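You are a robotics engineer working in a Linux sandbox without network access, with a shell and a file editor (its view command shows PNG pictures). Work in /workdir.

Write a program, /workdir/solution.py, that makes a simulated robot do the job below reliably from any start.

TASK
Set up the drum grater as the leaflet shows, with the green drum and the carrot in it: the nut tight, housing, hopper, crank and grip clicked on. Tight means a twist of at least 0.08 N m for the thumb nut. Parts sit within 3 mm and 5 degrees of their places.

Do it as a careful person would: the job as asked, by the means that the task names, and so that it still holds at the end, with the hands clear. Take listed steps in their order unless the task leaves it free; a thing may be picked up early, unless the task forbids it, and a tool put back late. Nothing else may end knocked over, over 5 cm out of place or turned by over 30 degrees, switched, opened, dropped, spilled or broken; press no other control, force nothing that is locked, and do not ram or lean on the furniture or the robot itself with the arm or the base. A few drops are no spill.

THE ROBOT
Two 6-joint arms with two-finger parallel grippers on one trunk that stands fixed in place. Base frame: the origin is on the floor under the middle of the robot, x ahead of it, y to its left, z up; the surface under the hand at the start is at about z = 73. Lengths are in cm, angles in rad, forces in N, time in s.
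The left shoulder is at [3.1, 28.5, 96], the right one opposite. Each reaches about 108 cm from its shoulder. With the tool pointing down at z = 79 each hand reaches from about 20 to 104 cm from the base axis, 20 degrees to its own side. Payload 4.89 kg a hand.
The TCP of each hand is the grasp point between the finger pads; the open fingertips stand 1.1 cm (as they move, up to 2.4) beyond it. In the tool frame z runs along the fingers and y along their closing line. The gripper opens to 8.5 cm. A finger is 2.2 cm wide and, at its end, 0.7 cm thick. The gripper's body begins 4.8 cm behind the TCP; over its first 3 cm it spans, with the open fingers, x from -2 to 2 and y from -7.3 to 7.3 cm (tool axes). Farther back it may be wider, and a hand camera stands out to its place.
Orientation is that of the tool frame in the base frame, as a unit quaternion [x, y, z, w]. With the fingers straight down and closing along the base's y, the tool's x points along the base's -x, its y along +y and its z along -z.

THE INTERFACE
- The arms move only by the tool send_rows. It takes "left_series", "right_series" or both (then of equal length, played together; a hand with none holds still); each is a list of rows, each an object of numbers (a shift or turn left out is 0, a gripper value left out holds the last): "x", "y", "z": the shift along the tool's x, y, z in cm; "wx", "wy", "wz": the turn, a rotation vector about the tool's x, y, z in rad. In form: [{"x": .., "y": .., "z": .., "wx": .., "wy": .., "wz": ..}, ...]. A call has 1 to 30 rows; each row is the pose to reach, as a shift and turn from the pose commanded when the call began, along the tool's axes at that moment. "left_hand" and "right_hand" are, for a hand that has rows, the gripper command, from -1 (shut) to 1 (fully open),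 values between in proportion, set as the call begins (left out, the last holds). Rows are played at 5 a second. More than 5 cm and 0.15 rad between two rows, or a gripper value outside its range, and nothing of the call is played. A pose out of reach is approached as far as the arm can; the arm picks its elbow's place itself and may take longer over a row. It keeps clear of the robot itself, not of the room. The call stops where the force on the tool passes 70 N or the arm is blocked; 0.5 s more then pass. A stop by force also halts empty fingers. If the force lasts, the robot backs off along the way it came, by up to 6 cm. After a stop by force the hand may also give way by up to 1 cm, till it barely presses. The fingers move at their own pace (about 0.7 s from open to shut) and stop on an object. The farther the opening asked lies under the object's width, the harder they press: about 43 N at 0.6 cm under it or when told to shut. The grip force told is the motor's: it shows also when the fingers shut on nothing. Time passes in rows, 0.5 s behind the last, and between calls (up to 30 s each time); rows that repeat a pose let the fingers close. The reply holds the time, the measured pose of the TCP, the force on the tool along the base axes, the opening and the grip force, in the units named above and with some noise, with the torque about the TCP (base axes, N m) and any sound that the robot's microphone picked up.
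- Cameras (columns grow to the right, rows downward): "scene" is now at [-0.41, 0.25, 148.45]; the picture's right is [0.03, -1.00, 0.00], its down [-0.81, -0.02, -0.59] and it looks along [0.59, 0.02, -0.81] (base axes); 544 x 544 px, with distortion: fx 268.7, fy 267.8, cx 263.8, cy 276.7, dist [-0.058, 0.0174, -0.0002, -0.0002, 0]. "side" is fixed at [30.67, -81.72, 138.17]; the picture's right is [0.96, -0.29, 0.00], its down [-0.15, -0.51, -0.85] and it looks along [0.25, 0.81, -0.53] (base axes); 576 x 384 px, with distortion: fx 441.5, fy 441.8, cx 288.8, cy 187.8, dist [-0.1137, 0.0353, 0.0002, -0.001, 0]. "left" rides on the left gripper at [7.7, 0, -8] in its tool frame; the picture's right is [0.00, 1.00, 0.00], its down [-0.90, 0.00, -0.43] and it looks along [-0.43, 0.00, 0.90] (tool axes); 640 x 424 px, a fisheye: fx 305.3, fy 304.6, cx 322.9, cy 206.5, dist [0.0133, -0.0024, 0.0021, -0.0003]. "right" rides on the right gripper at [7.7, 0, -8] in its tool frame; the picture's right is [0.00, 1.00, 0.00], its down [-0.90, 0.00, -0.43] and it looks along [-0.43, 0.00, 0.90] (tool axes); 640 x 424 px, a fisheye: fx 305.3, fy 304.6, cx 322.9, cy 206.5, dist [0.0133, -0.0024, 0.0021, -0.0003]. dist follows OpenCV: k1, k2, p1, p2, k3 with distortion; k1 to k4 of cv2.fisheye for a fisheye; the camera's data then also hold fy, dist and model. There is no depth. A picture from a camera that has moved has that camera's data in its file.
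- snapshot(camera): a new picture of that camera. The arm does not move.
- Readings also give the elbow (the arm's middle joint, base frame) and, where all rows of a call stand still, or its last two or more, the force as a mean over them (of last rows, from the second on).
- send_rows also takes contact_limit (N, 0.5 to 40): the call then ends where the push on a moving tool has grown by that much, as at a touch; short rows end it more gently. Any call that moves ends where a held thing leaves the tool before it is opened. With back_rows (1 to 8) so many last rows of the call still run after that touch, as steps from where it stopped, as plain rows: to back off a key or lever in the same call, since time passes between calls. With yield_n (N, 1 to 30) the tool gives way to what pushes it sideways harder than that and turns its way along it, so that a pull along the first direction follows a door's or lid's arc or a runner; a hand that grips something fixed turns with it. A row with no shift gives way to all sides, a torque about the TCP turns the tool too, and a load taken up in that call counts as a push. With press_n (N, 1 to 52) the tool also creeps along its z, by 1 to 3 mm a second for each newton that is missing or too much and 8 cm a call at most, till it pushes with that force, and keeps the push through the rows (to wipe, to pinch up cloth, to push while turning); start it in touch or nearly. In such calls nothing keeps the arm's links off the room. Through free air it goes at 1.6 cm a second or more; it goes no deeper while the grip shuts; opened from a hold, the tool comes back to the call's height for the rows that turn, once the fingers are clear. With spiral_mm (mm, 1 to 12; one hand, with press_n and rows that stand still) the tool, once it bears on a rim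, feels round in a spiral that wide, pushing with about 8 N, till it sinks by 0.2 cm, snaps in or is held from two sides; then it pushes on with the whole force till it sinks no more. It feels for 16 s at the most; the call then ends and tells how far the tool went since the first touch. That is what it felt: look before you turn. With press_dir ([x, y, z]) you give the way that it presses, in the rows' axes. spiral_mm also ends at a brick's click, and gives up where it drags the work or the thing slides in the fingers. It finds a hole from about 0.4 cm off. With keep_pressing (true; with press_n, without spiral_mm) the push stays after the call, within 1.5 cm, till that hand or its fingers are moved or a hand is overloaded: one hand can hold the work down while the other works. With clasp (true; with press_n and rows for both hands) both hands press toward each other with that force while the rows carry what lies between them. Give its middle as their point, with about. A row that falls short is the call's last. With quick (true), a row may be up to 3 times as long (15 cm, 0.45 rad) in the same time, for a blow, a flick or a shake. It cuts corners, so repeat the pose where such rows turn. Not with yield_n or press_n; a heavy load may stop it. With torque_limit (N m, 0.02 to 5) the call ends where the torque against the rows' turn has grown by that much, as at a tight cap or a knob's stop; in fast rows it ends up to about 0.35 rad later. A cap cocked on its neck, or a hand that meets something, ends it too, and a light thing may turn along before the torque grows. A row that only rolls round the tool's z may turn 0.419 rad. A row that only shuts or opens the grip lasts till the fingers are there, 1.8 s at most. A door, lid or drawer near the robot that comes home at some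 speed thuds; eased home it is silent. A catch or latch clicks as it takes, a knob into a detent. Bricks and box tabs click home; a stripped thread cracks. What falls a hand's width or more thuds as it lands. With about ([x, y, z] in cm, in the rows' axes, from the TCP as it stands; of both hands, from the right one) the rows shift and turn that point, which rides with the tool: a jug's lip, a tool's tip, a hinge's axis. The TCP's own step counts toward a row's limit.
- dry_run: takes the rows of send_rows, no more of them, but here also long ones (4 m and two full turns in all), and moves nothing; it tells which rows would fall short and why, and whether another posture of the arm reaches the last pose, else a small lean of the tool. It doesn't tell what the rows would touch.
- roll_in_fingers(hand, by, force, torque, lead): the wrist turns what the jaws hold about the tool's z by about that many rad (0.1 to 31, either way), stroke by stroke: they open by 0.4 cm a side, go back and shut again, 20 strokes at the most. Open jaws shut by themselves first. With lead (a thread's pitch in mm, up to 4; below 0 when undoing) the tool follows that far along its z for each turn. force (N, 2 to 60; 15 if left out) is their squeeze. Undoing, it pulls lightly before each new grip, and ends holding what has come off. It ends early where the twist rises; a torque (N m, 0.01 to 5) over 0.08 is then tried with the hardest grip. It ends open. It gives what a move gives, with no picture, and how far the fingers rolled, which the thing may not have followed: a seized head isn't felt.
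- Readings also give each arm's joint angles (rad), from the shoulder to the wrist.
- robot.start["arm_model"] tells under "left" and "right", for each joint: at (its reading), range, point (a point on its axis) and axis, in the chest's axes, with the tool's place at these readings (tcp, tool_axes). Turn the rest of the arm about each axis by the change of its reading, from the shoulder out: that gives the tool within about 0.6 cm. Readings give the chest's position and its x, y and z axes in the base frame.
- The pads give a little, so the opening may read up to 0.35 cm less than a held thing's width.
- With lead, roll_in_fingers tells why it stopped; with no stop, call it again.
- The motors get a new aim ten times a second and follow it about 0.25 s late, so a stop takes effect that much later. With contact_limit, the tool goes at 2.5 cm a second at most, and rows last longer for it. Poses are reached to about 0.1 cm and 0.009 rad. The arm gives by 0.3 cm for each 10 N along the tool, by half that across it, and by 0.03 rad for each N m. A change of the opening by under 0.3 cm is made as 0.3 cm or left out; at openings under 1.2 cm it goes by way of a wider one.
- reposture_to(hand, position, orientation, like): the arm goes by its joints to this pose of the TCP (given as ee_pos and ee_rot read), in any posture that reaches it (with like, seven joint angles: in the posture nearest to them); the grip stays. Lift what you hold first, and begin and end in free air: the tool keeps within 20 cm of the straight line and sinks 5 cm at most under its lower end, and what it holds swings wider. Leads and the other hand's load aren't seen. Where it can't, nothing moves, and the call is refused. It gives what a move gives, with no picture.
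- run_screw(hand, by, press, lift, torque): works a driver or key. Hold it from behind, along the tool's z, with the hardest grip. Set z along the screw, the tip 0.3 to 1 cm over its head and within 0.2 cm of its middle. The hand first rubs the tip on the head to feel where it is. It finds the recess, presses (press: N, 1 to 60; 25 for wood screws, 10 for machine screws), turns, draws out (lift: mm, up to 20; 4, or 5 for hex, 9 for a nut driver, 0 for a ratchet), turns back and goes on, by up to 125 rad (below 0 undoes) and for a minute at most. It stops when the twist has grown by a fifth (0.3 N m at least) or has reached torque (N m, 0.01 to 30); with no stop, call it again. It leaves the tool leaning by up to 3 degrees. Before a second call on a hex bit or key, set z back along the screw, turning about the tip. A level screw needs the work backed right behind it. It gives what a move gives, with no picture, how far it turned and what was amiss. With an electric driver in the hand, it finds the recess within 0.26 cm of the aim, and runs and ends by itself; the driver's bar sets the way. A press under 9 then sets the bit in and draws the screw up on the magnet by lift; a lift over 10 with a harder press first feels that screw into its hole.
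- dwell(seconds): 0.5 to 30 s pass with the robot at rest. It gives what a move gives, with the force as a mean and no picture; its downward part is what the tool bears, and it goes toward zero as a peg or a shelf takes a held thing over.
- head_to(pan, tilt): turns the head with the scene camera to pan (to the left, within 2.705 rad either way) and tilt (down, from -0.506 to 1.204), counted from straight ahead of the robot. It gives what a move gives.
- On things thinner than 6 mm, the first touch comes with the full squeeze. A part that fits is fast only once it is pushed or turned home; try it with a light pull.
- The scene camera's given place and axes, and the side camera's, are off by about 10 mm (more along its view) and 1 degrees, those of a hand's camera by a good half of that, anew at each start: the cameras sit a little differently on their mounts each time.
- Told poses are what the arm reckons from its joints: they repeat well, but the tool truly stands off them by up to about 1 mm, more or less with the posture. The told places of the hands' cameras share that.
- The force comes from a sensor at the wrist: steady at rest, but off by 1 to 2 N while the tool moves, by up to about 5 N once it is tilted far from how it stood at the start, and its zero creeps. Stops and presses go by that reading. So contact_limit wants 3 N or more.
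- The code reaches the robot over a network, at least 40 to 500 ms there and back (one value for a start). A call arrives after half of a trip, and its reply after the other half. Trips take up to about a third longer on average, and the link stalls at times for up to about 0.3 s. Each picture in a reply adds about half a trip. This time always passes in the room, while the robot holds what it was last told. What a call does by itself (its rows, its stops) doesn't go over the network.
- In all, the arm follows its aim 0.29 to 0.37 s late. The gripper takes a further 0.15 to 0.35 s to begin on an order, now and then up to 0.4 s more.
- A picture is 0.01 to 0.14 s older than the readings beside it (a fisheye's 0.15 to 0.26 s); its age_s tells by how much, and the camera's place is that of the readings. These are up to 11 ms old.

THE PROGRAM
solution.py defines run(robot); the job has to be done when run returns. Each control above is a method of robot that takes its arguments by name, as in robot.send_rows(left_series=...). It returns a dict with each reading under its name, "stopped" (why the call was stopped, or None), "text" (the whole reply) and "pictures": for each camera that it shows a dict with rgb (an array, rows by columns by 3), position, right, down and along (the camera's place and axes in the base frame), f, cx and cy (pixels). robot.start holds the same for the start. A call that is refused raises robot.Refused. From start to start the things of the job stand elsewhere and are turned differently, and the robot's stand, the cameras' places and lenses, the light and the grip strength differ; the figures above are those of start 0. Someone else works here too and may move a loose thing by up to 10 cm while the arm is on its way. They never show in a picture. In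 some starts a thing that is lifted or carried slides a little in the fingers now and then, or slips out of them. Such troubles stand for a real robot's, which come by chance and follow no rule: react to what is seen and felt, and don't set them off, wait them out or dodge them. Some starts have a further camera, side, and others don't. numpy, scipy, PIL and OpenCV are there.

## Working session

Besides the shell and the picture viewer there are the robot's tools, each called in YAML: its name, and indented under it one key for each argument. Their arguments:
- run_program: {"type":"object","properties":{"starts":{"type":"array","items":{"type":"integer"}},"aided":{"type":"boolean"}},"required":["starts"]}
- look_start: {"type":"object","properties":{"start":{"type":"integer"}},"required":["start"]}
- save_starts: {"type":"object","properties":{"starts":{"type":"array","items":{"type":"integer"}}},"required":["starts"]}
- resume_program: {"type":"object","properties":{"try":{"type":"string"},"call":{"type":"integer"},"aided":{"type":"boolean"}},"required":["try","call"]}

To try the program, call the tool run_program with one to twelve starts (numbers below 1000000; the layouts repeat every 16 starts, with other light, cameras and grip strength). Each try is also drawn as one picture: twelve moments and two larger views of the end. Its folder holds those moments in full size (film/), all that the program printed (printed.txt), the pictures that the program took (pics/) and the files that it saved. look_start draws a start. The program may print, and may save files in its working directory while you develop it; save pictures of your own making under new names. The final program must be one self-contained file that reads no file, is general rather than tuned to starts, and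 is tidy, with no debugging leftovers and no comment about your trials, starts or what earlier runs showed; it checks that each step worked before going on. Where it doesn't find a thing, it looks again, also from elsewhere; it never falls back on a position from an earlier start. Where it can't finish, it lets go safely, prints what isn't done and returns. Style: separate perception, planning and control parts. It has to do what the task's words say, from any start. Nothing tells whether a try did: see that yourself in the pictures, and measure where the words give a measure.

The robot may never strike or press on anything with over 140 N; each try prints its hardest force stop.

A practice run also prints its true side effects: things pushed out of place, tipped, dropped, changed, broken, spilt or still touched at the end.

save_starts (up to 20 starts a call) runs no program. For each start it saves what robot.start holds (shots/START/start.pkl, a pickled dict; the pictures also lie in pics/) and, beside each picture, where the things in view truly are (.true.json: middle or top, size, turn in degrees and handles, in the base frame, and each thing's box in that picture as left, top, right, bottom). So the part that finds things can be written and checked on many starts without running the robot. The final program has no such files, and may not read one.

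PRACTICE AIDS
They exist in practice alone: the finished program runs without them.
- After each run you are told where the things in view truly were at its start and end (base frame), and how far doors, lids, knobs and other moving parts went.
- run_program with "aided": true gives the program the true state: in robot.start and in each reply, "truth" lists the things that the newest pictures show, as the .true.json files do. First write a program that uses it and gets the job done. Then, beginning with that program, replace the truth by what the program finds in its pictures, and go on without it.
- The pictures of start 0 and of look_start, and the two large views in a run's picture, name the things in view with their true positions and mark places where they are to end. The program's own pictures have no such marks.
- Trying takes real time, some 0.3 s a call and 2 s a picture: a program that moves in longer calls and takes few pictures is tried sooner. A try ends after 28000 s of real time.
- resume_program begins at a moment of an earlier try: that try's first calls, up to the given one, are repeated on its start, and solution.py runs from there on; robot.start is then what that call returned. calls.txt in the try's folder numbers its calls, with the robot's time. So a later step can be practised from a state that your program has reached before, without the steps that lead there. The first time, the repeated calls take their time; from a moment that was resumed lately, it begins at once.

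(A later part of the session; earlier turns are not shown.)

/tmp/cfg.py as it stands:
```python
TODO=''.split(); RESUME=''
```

```bash
cd /workdir; ls; wc -l src/*.py; cat dev/exp_drop.py; cat dev/build.sh dev/mk.sh
```

```text
__pycache__
dev
pics
runs
shots
solution.py
src
start0
tab.py
    81 src/00_head.py
   146 src/10_solid.py
   136 src/12_parts.py
   172 src/20_view.py
   221 src/24_fit.py
    73 src/40_kin.py
   306 src/42_world.py
    90 src/44_grasp.py
   341 src/46_transfer.py
   158 src/50_find.py
   189 src/60_control.py
   331 src/70_survey.py
   537 src/80_work.py
    81 src/90_job.py
  2862 total

import fcntl,json
def pop_exp():
    with open('/tmp/exp_queue','r+') as f:
        fcntl.flock(f,fcntl.LOCK_EX); L=f.read().strip().split('\n'); f.seek(0); f.truncate(); f.write('\n'.join(L[1:])+'\n')
    return json.loads(L[0])
def run(robot):
    global T0
    proxy=Proxy(robot); T0=time.time(); e=pop_exp()
    job=restore('/workdir/runs/029_start47/ck_pusher.pkl',proxy); w,body,scout=job.world,job.body,job.scout; hand='right'
    w.fitted.remove('carrot'); del w.poses['carrot']; H=w.poses['housing']
    tool=body.tool(hand); C=H@shift(0,0,8.0); C[:3,3]=tool[:3,3]+tool[:3,2]*((C[:3,3]-tool[:3,3])@tool[:3,2])
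    w.held[hand]=('carrot',inverse(tool)@C); scout.gripped[hand]=w.held[hand][1]; scout.usual_fit[hand]=0.65
    local=inverse(H)@tool
    def at(dx=0,dy=0,dz=0,roll=0,tx=0,ty=0,**k):
        return H@shift(dx,dy,dz)@turn(np.array([tx,ty,0])*DEG,(0,0,9.8))@turn(Z*roll*DEG)@local
    if e.get('roll'):
        body.line(hand,at(dz=1.5),1.0); body.line(hand,at(**{**e,'dz':1.5}),2.0)
    stop=body.line(hand,at(**e),0.3,contact_limit=5); body.rest(hand,2)
    got=inverse(H)@w.where('carrot')
    job.handler.let_go(hand,e.get('open',4.46))
    w.poses['carrot']=seated_pose(w,'carrot'); views=scout.look_at_seat('carrot'); fit=scout.measure_in_seat('carrot',views)
    L=inverse(w.poses['housing'])@w.poses['carrot']
    s=f"{e} stop {bool(stop)} released {carry(got,Z*1.79).round(2)} -> mid {carry(L,Z*1.79).round(2)} top {carry(L,Z*3.58).round(2)} q {fit:.2f}"
    open('/tmp/exp_results.txt','a').write(s+'\n')
    for k in range(e.get('nudges',0)):
        H=w.poses['housing']; top=carry(L,Z*3.58); gap=6.0; side=np.sign(top[1])
        opts=[]
        for flip in (1,-1):
            R=turn(Z*(side<0)*np.pi)[:3,:3]@turn(X*10*DEG)[:3,:3]@axes(-Z,-X); tipc=np.array([0,gap/2+0.37,fingertip(gap)])
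            T=H@pose(R,np.array([top[0],e.get('off',0)*side,5.98])-R@tipc)@turn(Z*(flip<0)*np.pi)
            opts.append((np.nan_to_num(strain(w.arms[hand].solve(T))[0],nan=9),T))
        T=min(opts,key=lambda o:o[0])[1]
        body.travel(hand,shift(0,0,6)@T,gap)
        st=body.line(hand,shift(0,0,0.8)@T,0.5,contact_limit=4); body.tare(hand)
        t=body.touch(hand,-Z,1.3); body.lean(hand,-Z,3.5); z=(body.tool(hand)-T)[2,3]; body.rest(hand,3); f0=body.wrench(hand)[0]@H[:3,:3]
        d=H[:3,:3]@np.array([-top[0]*e.get('gain',1.2),-top[1]*e.get('ygain',0),0]); p0=body.tool(hand)
        body.line(hand,shift(d)@body.tool(hand),0.04); body.rest(hand,3); f1=body.wrench(hand)[0]@H[:3,:3]; mv=(body.tool(hand)-p0)[:3,3]@H[:3,:3]
        body.line(hand,shift(0,0,0.6)@body.tool(hand),0.1); body.line(hand,shift(0,0,6)@body.tool(hand),1.0)
        views=scout.look_at_seat('carrot'); fit=scout.measure_in_seat('carrot',views); L=inverse(w.poses['housing'])@w.poses['carrot']
        open('/tmp/exp_results.txt','a').write(f"   nudge {st} touch {t} z {z:.2f} f0 {f0.round(1)} f1 {f1.round(1)} moved {mv.round(2)} -> mid {carry(L,Z*1.79).round(2)} top {carry(L,Z*3.58).round(2)} q {fit:.2f} popped {body.popped}\n")
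#!/bin/bash
# usage: build.sh [extra file appended]
cd /workdir; cat src/[0-9]*.py > solution.py; for f in "$@"; do cat $f >> solution.py; done; python3 -m py_compile solution.py
#!/bin/bash
# usage: mk.sh "bowl housing" [resume checkpoint]
cd /workdir; echo "TODO='$1'.split(); RESUME='$2'" > /tmp/cfg.py; shift; shift; dev/build.sh dev/run_dev.py /tmp/cfg.py "$@"
```

```bash
cd /workdir; cat src/80_work.py
```

```text
class Handler:
    """Takes loose parts up and sets them down."""

    def __init__(self, body, scout):
        self.body, self.scout, self.world = body, scout, body.world
        self.grasps = {}

    def grip(self, name, hold, tool):
        """Goes in from where the hand stands back, shuts the fingers and checks that they stop at the part's width.

        On a part that sits in its seat the hand gives way as they shut, so that it leaves the stand unloaded."""
        body, hand = self.body, hold.hand
        body.line(hand, tool @ shift(0, 0, 1 - BACK_OFF))
        blocked = body.line(hand, tool, 0.5, contact_limit=8) or apart(body.tool(hand), tool)[0] > 0.4
        if not blocked and SEATS[name].begun(self.world, hold.part):
            body.rest(hand, 10, opening=0, yield_n=2)
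        elif not blocked:
            body.rest(hand, 2, opening=0)
        if blocked or abs(self.world.gaps[hand] - hold.grasp.width) > 0.45:
            self.world.balked.append((hand, tool))
            self.open_and_back_off(hand, hold.opening)
            raise Setback(f'the fingers missed the {name}')

    def take(self, name, hold, T):
        """Takes hold of a part at a pose. The pads centre it between them and set it square to them."""
        world, hand = self.world, hold.hand
        self.grip(name, hold, hold.moved_with(name, T))
        planned = inverse(hold.grasp.tool)
        off = nearest_twin(name, inverse(self.body.tool(hand)) @ T, planned) @ hold.grasp.tool
        self.scout.gripped[hand] = shift(off[0, 3], 0, off[2, 3]) @ turn(Y * rotation_vector(off)[1]) @ planned
        self.grasps[hand], self.scout.usual_fit[hand] = hold.grasp, 0.65
        world.poses.pop(name, None)
        world.held = {hand: (name, self.scout.gripped[hand]), other(hand): None}

    def pick(self, name, hold, views):
        body, world, hand = self.body, self.world, hold.hand
        body.park(other(hand))
        body.travel(hand, hold.tool @ shift(0, 0, -BACK_OFF), hold.opening)
        self.scout.confirm(name, views + [body.picture(hand)])
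        self.take(name, hold, world.poses[name])
        taken_at = body.tool(hand)
        if body.line(hand, shift(-4 * hold.way) @ taken_at, 0.5, contact_limit=7):
            if not self.has_lost(hand):
                body.line(hand, taken_at, 0.3, contact_limit=5)
                self.let_go(hand, hold.opening)
            raise Setback(f'the {name} could not be lifted')
        self.check_hold(hand, [body.picture(hand)])

    def hand_over(self, giver):
        """Passes the held part to the other hand, which takes it as its seat needs it; tells whether that is possible."""
        body, world, taker = self.body, self.world, other(giver)
        name = world.held[giver][0]
        plan = taker in SEATS[name].hands and plan_handover(world, name, giver, self.present_grasp(giver))
        if not plan:
            return False
        _, show, take = plan
        self.release_drum()
        body.park(taker)
        body.travel(giver, show.tool)
        body.travel(taker, take.tool @ shift(0, 0, -BACK_OFF), take.opening)
        self.check_hold(giver, [body.picture(giver), body.picture(taker)])
        self.take(name, take, world.where(name))
        self.open_and_back_off(giver, show.opening)
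        self.check_hold(taker, [body.picture(taker), body.picture(giver)])
        return True

    def has_lost(self, hand):
        return self.world.gaps[hand] < self.grasps[hand].width - max(0.25, 0.3 * self.grasps[hand].width)

    def check_hold(self, hand, views):
        if self.has_lost(hand):
            raise Setback(f'the {self.world.held[hand][0]} has slipped out of the fingers')
        if not self.scout.follow_held(hand, views):
            raise Setback(f'the {self.world.held[hand][0]} has slid in the fingers')

    def look_over(self, hand):
        """Finds out whether and how a hand still holds its part; tells whether that is known now."""
        self.body.rest(hand, 3)
        seen = not self.has_lost(hand) and self.scout.find_held(hand)
        if self.has_lost(hand):
            self.note_loss(hand)
        elif self.world.gaps[hand] < self.grasps[hand].width - 0.25:
            self.grasps[hand] = self.present_grasp(hand)
        return seen

    def present_grasp(self, hand):
        """The planned grasp or, if the part has slid, the one that the hand has now."""
        (name, lies), planned = self.world.held[hand], self.grasps[hand]
        if alike(name, lies, inverse(planned.tool), 0.25, 4 * DEG):
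            return planned
        lies = nearest_twin(name, lies, inverse(planned.tool))
        return Grasp(inverse(lies), min(planned.width, self.world.gaps[hand] + 0.1), angle_between(lies[:3, 2], -Z) / DEG, planned.cost)

    def open_and_back_off(self, hand, opening):
        self.body.rest(hand, 2, opening)
        self.body.back_off(hand, BACK_OFF)

    def let_go(self, hand, opening):
        world = self.world
        name = world.held[hand][0]
        world.poses[name], world.held[hand] = world.where(name), None
        self.open_and_back_off(hand, opening)

    def note_loss(self, hand):
        """Opens a hand that its part has slipped from, and leaves the part to be searched for."""
        name = self.world.held[hand][0]
        self.let_go(hand, self.grasps[hand].opening(1.0))
        self.scout.lose(name)

    def tool_for(self, hand, T, like):
        """The tool's pose that puts the held part at a pose, turned as nearly as can be like another."""
        name, lies = self.world.held[hand]
        return nearest_twin(name, T, like @ lies) @ inverse(lies)

    def set_down(self, hold):
        body, hand = self.body, hold.hand
        body.travel(hand, shift(0, 0, 4) @ hold.tool)
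        if self.has_lost(hand):
            raise Setback(f'the {self.world.held[hand][0]} has slipped out of the fingers')
        self.scout.follow_held(hand, [body.picture(hand)])
        tool = self.tool_for(hand, hold.part, hold.tool)
        if not body.line(hand, shift(0, 0, 0.8) @ tool, 0.5, contact_limit=6):
            body.line(hand, shift(0, 0, -0.6) @ tool, 0.1, contact_limit=4)
        self.let_go(hand, hold.opening)

    def put_aside(self, hand):
        """Sets the held part down at a free place."""
        name = self.world.held[hand][0]
        self.body.park(other(hand))
        hold = resting_hold(Space(self.world, hand), name, self.present_grasp(hand))
        if not hold:
            raise Setback(f'there is no place to set the {name} down')
        self.set_down(hold)

    def lower(self, hand):
        """Lets the held part down where the hand is, until it touches, and lets it go."""
        self.body.line(hand, shift(0, 0, -40) @ self.body.tool(hand), 0.5, contact_limit=4)
        self.let_go(hand, self.grasps[hand].opening(1.0))

    def plan(self, name):
        """How to take a loose part and where to leave it; the left hand lets the drum go if it is needed or in the way."""
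        world, plans = self.world, []
        if carry(inverse(world.stand), world.poses[name][:3, 3])[0] < -3:
            self.release_drum()
        for T in ends_swapped(name, world.poses[name]):
            world.poses[name] = T
            plans.append((*plan_transfer(world, name), T))
        cost, take, leave, world.poses[name] = min(plans, key=lambda plan: plan[0])
        if world.steadying and cost > 9:
            self.release_drum()
            return self.plan(name)
        return take, leave

    def take_up(self, name):
        """Takes a loose part up; gives where it is to be left."""
        world = self.world
        take, leave = self.plan(name)
        planned = world.poses[name]
        views = self.scout.examine(take.hand if take else self.scout.free_hand(planned[:3, 3]), name)
        if self.scout.review(name, views) or not take or not alike(name, planned, world.poses[name], 0.4, 5 * DEG):
            take, leave = self.plan(name)
        if not take:
            raise Setback(f'there is no way to take the {name}')
        self.pick(name, take, views)
        return leave

    def fetch(self, name):
        """Gets a part into a hand, held so that it can go to its seat."""
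        world = self.world
        for _ in range(5):
            leave = None if world.holder(name) else self.take_up(name)
            hand = world.holder(name)
            if isinstance(leave, Hold):
                self.set_down(leave)
            elif leave != 'other hand' and self.seat_hold(hand) or self.hand_over(hand):
                return
            else:
                self.put_aside(hand)
        raise Setback(f'the {name} cannot be held as its seat needs it')

    def seat_hold(self, hand):
        """The hold with which a hand can bring its part to the seat, or None."""
        name = self.world.held[hand][0]
        if hand not in SEATS[name].hands:
            return None
        return seat_site(seat_space(self.world, hand, name), name, [self.present_grasp(hand)]).best()

    def retake(self, name):
        """Takes hold of a part that is partly in its seat; gives the hold."""
        world, seat = self.world, SEATS[name]
        for hand in seat.hands:
            hold = seat_site(Space(world, hand, [name], making_way=True), name, at=world.poses[name]).best()
            if hold:
                self.body.park(other(hand))
                self.body.travel(hand, hold.tool @ shift(0, 0, -BACK_OFF), hold.opening)
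                return hold
        raise Setback(f'there is no way to take the {name} in its seat')

    def release_drum(self):
        if self.world.steadying:
            self.world.steadying = False
            self.open_and_back_off('left', 7.5)

    def steady_drum(self, name):
        """Holds the drum in the housing by its flange, and pushes it home, for a part that goes on at its other end."""
        if not self.world.steadying:
            self.scout.measure_base(name, self.scout.look_at_seat('bush'))
            true_up(self.world)
            hold = steadying_hold(self.world)
            if not hold:
                raise Setback('there is no way to steady the drum')
            self.body.park('right')
            self.body.travel('left', hold.tool @ shift(0, 0, -BACK_OFF), hold.opening)
            self.grip('drum', hold, hold.tool)
            self.world.steadying = True
        self.body.lean('left', SEATS['drum'].way(self.world))


THREAD_PITCH = 0.125
FREE_RUN = 26.0   # how far in rad a nut that has just caught can be spun on without meeting the crank
TIGHT = 0.2       # the twist in N m to which it is done up


class Screwing:
    """The strokes of a hand that holds the nut at the shaft.

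    A slanting hand has to swing wide: it goes slowly to stay on its arc, and its force sensor's zero drifts on the way."""

    def __init__(self, body, hold):
        world, seat = body.world, SEATS['nut']
        self.body, self.hand, self.opening, self.slanting = body, hold.hand, hold.opening, hold.grasp.tilt > 5
        self.pace = 0.06 if self.slanting else 0.14
        self.axis, self.centre, self.nominal = seat.way(world), seat.home(world)[:3, 3], body.tool(hold.hand)
        tight = shift(self.axis * (seat.miss(world, world.where('nut'))[0] + 0.2)) @ self.nominal
        self.first, self.last = free_turn(Space(world, self.hand), tight, self.axis, self.centre, self.opening)

    @property
    def angle(self):
        middle = (self.first + self.last) / 2
        return middle + rotation_vector(self.body.tool(self.hand) @ inverse(turn(self.axis * middle) @ self.nominal)) @ self.axis

    def swing_to(self, goal, step, **options):
        """Turns the hand to an angle, going forward with the thread; gives the reason if it was stopped."""
        begun = self.angle
        angles = np.linspace(begun, goal, 2 + int(abs(goal - begun) / step))[1:]
        depths = ((self.body.tool(self.hand) - self.nominal)[:3, 3] @ self.axis
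                  + THREAD_PITCH / (2 * np.pi) * np.maximum(angles - begun, 0))
        return self.body.play(self.hand, [shift(self.axis * d) @ turn(self.axis * a, self.centre) @ self.nominal
                                          for a, d in zip(angles, depths)], **options)

    def catch(self):
        """Presses the nut on the thread while turning it; tells whether it then holds against a light pull."""
        body, hand = self.body, self.hand
        for _ in range(2):
            self.swing_to(max(self.first, self.last - 4.0), 0.14)
            misread = np.clip(-body.wrench(hand)[0] @ self.axis, 0, 3)
            self.swing_to(self.last, self.pace, **body.pressing(hand, self.axis, 5 + misread))
            if body.holds_together(self.axis):
                return True
            body.lean('left', -self.axis)
            body.touch(hand, self.axis, 1.0)
        return False

    def new_grip(self):
        self.body.rest(self.hand, 1, self.opening)
        self.swing_to(self.first, 0.4, quick=True)
        self.body.rest(self.hand, 3, 0)
        self.body.zero(self.hand)

    def twist(self):
        """The steady twist against turning on."""
        self.body.rest(self.hand, 4)
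        return -self.body.twist(self.hand, self.axis, self.centre)

    def was_tight(self, twist):
        """Opens the fingers; tells whether a tight twist goes away with that, which a drift of the sensor would not."""
        self.body.rest(self.hand, 1, self.opening)
        return twist - self.twist() > 0.7 * TIGHT

    def snug(self):
        """Turns on in small steps; tells whether the twist rose to a tight one."""
        for _ in range(8):
            self.swing_to(self.angle + 0.04, 0.02)
            twist = self.twist()
            if twist > TIGHT:
                if self.was_tight(twist):
                    return True
                self.body.zero(self.hand)
                self.body.rest(self.hand, 3, 0)
        return False

    def tighten(self, free_run, has_lost):
        """Turns the nut on, quickly while it is sure to run free; tells whether it came to take a tight twist."""
        turned = 0.0
        while turned < 2.5 * FREE_RUN:
            if self.angle > self.last - 0.15:
                if self.slanting and turned > free_run and self.was_tight(self.twist()):
                    return True
                self.new_grip()
                if has_lost(self.hand):
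                    return False
            begun = self.angle
            if turned + self.last - begun < free_run and not self.slanting:
                stopped = self.swing_to(self.last, 0.4, quick=True, torque_limit=1.5 * TIGHT)
            else:
                stopped = self.swing_to(self.last, self.pace, torque_limit=3.5 * TIGHT if self.slanting else TIGHT)
            if stopped and self.snug():
                return True
            turned += max(self.angle - begun, 0.5) + 8 * bool(stopped)
        return False


class Fitter:
    """Puts parts in their seats."""

    def __init__(self, body, scout, handler):
        self.body, self.scout, self.handler, self.world = body, scout, handler, body.world

    def short_of(self, name):
        """How far the held part still is from where it is to be let go."""
        return SEATS[name].miss(self.world, self.world.where(name))[0] - SEATS[name].drop

    def line_up(self, hand, name):
        """Brings the held part before its seat, measuring both; gives the hold at the seat."""
        body, world, scout, handler, seat = self.body, self.world, self.scout, self.handler, SEATS[name]
        hold = handler.seat_hold(hand)
        if not hold:
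            raise Setback(f'the {name} cannot reach its seat as it is held')

        def before_seat(distance):
            return shift(-seat.way(world) * (seat.lead + distance)) @ handler.tool_for(hand, seat.release(world), hold.tool)

        body.park(other(hand))
        room = Space(world, hand).clearance(world.arms[hand].solve([before_seat(STANDOFF + d) for d in (3, 2, 1)]),
                                            world.gaps[hand], world.held[hand])
        body.travel(hand, before_seat(STANDOFF + 3 - np.append(room > 0.5, True).argmax()))
        views = [body.picture(hand)]
        handler.check_hold(hand, views)
        scout.measure_base(name, views)
        body.line(hand, before_seat(STANDOFF), 1.5)
        now = [body.picture(hand)]
        if name == 'drum':
            mouth = carry(world.poses['housing'], -5.0 * X)
            now += filter(None, [scout.look('right', mouth, 22, np.arctan2(world.stand[1, 1], world.stand[0, 1]) + 0.5, 55 * DEG)])
        handler.check_hold(hand, now)
        scout.measure_base(name, views + now)
        body.park(other(hand))
        body.line(hand, before_seat(0.3), 1.0)
        return hold

    def advance(self, hand, name, beyond):
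        """Moves the held part toward a little beyond its place, until it touches."""
        seat, body = SEATS[name], self.body
        distance = self.short_of(name) + beyond
        for stretch, pace in ((distance - 2.5, 0.35), (min(distance, 2.5), 0.12)):
            if stretch > 0 and body.line(hand, shift(seat.way(self.world) * stretch) @ body.tool(hand), pace, contact_limit=5):
                return

    def wiggle(self, hand, way, radius):
        """Pushes lightly while giving way sideways, going round a small circle and rocking about the way."""
        body = self.body
        middle, across = body.eased(hand, way), axes(way, Z + 0.1 * X)[:, :2]
        centre = self.world.where(self.world.held[hand][0])[:3, 3]
        poses = [shift(radius * across @ [np.cos(a), np.sin(a)]) @ turn(way * 0.25 * radius * np.sin(2 * a), centre) @ middle
                 for a in np.linspace(0, 2 * np.pi, 10)]
        body.play(hand, poses + [middle] * 4, **body.pressing(hand, way, 6))

    def slide_in(self, hand, name):
        """Slides the held part into its seat, feeling round where it is held up; tells whether it got there."""
        seat, way = SEATS[name], SEATS[name].way(self.world)
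        slack = 0.2 if name == 'bowl' else 0.35
        beyond = 0 if seat.drop else -0.15 if name == 'drum' else 0.3
        self.advance(hand, name, beyond)
        radii = [0, 0.08, 0.15]
        while radii and self.short_of(name) > slack and not seat.drop and not self.handler.has_lost(hand):
            before, radius = self.short_of(name), radii.pop(0)
            if not radius:
                self.body.lean(hand, way, 6.5)
            elif before > seat.lead - 0.5:
                self.body.press(hand, way, 6, 3, spiral_mm=4)
                radii = []
            else:
                self.wiggle(hand, way, radius)
            if slack < self.short_of(name) < before - 0.4:
                self.advance(hand, name, beyond)
                radii = [0, 0.08, 0.15]
        return self.short_of(name) < slack + 0.25 and not self.handler.has_lost(hand)

    def push_harder(self, hand, name, most):
        """Pushes harder and harder until a part clicks; tells whether it did."""
        body, way = self.body, SEATS[name].way(self.world)
        if name == 'crank':
            return self.clasp_crank(way, most)
        for force in np.arange(18, most + 4, 4.5):
            if not body.clicked:
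                body.press(hand, way, force, 4)
        body.press(hand, way, 1.5, 4)
        return body.clicked

    def clasp_crank(self, way, most):
        """Pushes the crank against the left hand, in small steps so that the stand never takes much of the push."""
        body, pushes = self.body, [0.0]
        while not body.clicked and pushes[-1] < most and (len(pushes) < 6 or pushes[-1] > pushes[-4] + 1.5):
            pushes.append(body.clasp(way, max(0, pushes[-1]) + 5))
        push = pushes[-1]
        for _ in range(12):
            if push > 2:
                push = body.clasp(way, max(0.5, push - 7))
        return body.clicked

    def before_push(self, name):
        """Takes a hand before a part that sits in its seat, for one of pushes_on; gives the hold and the tool's pose for it."""
        body, world = self.body, self.world
        true_up(world)
        hold = push_hold(world, name)
        if not hold:
            raise Setback(f'there is no way to push the {name} home')
        body.park(other(hold.hand))
        body.travel(hold.hand, hold.tool @ shift(0, 0, -BACK_OFF), hold.opening)
        self.scout.measure_base(name, [body.picture(hold.hand)])
        return hold, hold.moved_with(name, seated_pose(world, name))

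    def brace_drum(self):
        """Changes the left hand's hold on the drum's flange for a touch on its end."""
        body, way = self.body, SEATS['drum'].way(self.world)
        body.rest('left', 2, 7.5)
        pads = carry(body.tool('left'), gripper_corners(5.0)[:16])
        overlap = ((pads - SEATS['drum'].home(self.world)[:3, 3]) @ way).max()
        body.line('left', shift(-way * (overlap + 0.4)) @ body.tool('left'), 1.0)
        body.rest('left', 3, 5.0)
        body.touch('left', way, 0.8)

    def press_home(self, name):
        """Pushes with the ends of the fingers on a part that sits in its seat; tells whether it clicked."""
        body, backed = self.body, name == 'crank'
        hold, tool = self.before_push(name)
        if backed:
            self.brace_drum()
        body.line(hold.hand, tool @ shift(0, 0, -2), 1.5)
        body.line(hold.hand, tool, 0.3, contact_limit=5)
        body.tare(hold.hand)
        clicked = body.touch(hold.hand, SEATS[name].way(self.world), 1.0) and self.push_harder(hold.hand, name, 36)
        body.back_off(hold.hand, BACK_OFF)
        self.handler.release_drum()
        return clicked

    def squeeze_grip(self):
        """Squeezes grip and crank together in one hand, which leaves the stand unloaded; tells whether the grip clicked."""
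        self.handler.release_drum()
        hold, tool = self.before_push('grip')
        self.handler.grip('grip', hold, tool)
        self.body.rest(hold.hand, 2)
        self.handler.open_and_back_off(hold.hand, hold.opening)
        return self.body.clicked

    def screw_on(self, hold, begun):
        """Screws the held nut on, which may be on the thread already; tells whether it got tight."""
        screwing = Screwing(self.body, hold)
        if not begun:
            if screwing.slanting:
                screwing.swing_to(screwing.last, 0.14)
                self.body.tare(hold.hand)
            self.advance(hold.hand, 'nut', -0.5)
            if not screwing.catch():
                self.withdraw(hold.hand, 'nut')
                raise Setback('the nut did not catch the thread')
        return screwing.tighten(0 if begun else FREE_RUN - 4, self.handler.has_lost)

    def refit_housing(self):
        """Presses the housing on again after its clip has come undone."""
        self.handler.release_drum()
        self.body.popped = self.body.undone = False
        clicked = self.press_home('hopper' if 'hopper' in self.world.fitted else 'housing')
        if not clicked and self.scout.standing_proud('housing', self.scout.look_at_seat('housing')):
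            self.body.popped = True
            raise Setback('the housing has come undone')

    def withdraw(self, hand, name):
        seat = SEATS[name]
        distance = seat.lead + STANDOFF - self.short_of(name)
        if distance > 0:
            self.body.line(hand, shift(-seat.way(self.world) * distance) @ self.body.tool(hand), 0.4, contact_limit=12)

    def take_to_seat(self, name):
        """Gets a part before its seat, or takes it where it is in there already; gives the hold and which of these it was."""
        world, handler, seat = self.world, self.handler, SEATS[name]
        if not seat.backed:
            handler.release_drum()
        if not world.holder(name) and name not in world.poses:
            self.scout.hunt(name)
        true_up(world)
        begun = not world.holder(name) and seat.begun(world, world.poses[name])
        if not begun:
            handler.fetch(name)
        if seat.backed:
            handler.steady_drum(name)
        if begun:
            hold = handler.retake(name)
            handler.take(name, hold, world.poses[name])
        else:
            hold = self.line_up(world.holder(name), name)
        self.body.tare(hold.hand)
        return hold, begun

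    def put_in(self, name):
        """Brings a part home and lets it go; tells whether it was felt or heard to become fast, if it has to."""
        world, seat = self.world, SEATS[name]
        hold, begun = self.take_to_seat(name)
        if name == 'nut':
            fast = self.screw_on(hold, begun)
        elif self.slide_in(hold.hand, name):
            fast = not seat.clicks or name != 'grip' and self.push_harder(hold.hand, name, 30)
        else:
            self.withdraw(hold.hand, name)
            raise Setback(f'the {name} did not go into its seat')
        if name == 'drum':
            world.poses[name], world.held[hold.hand], world.steadying = world.where(name), None, True
        else:
            self.handler.let_go(hold.hand, hold.opening)
        if seat.clicks or seat.drop:
            world.poses[name] = seated_pose(world, name)
        if seat.clicks and not fast:
            fast = self.squeeze_grip() if name == 'grip' else self.press_home(name)
        return fast

    def fit(self, name):
        """One attempt at one of the leaflet's steps."""
        world, scout, seat = self.world, self.scout, SEATS[name]
        fast = self.put_in(name)
        if name == 'housing':
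            self.body.popped = self.body.undone
        views = scout.look_at_seat(name)
        if not scout.seated(name, views) or not fast and (not seat.clicks or scout.standing_proud(name, views)):
            raise Setback(f'the {name} is not home')
        world.fitted.append(name)
```

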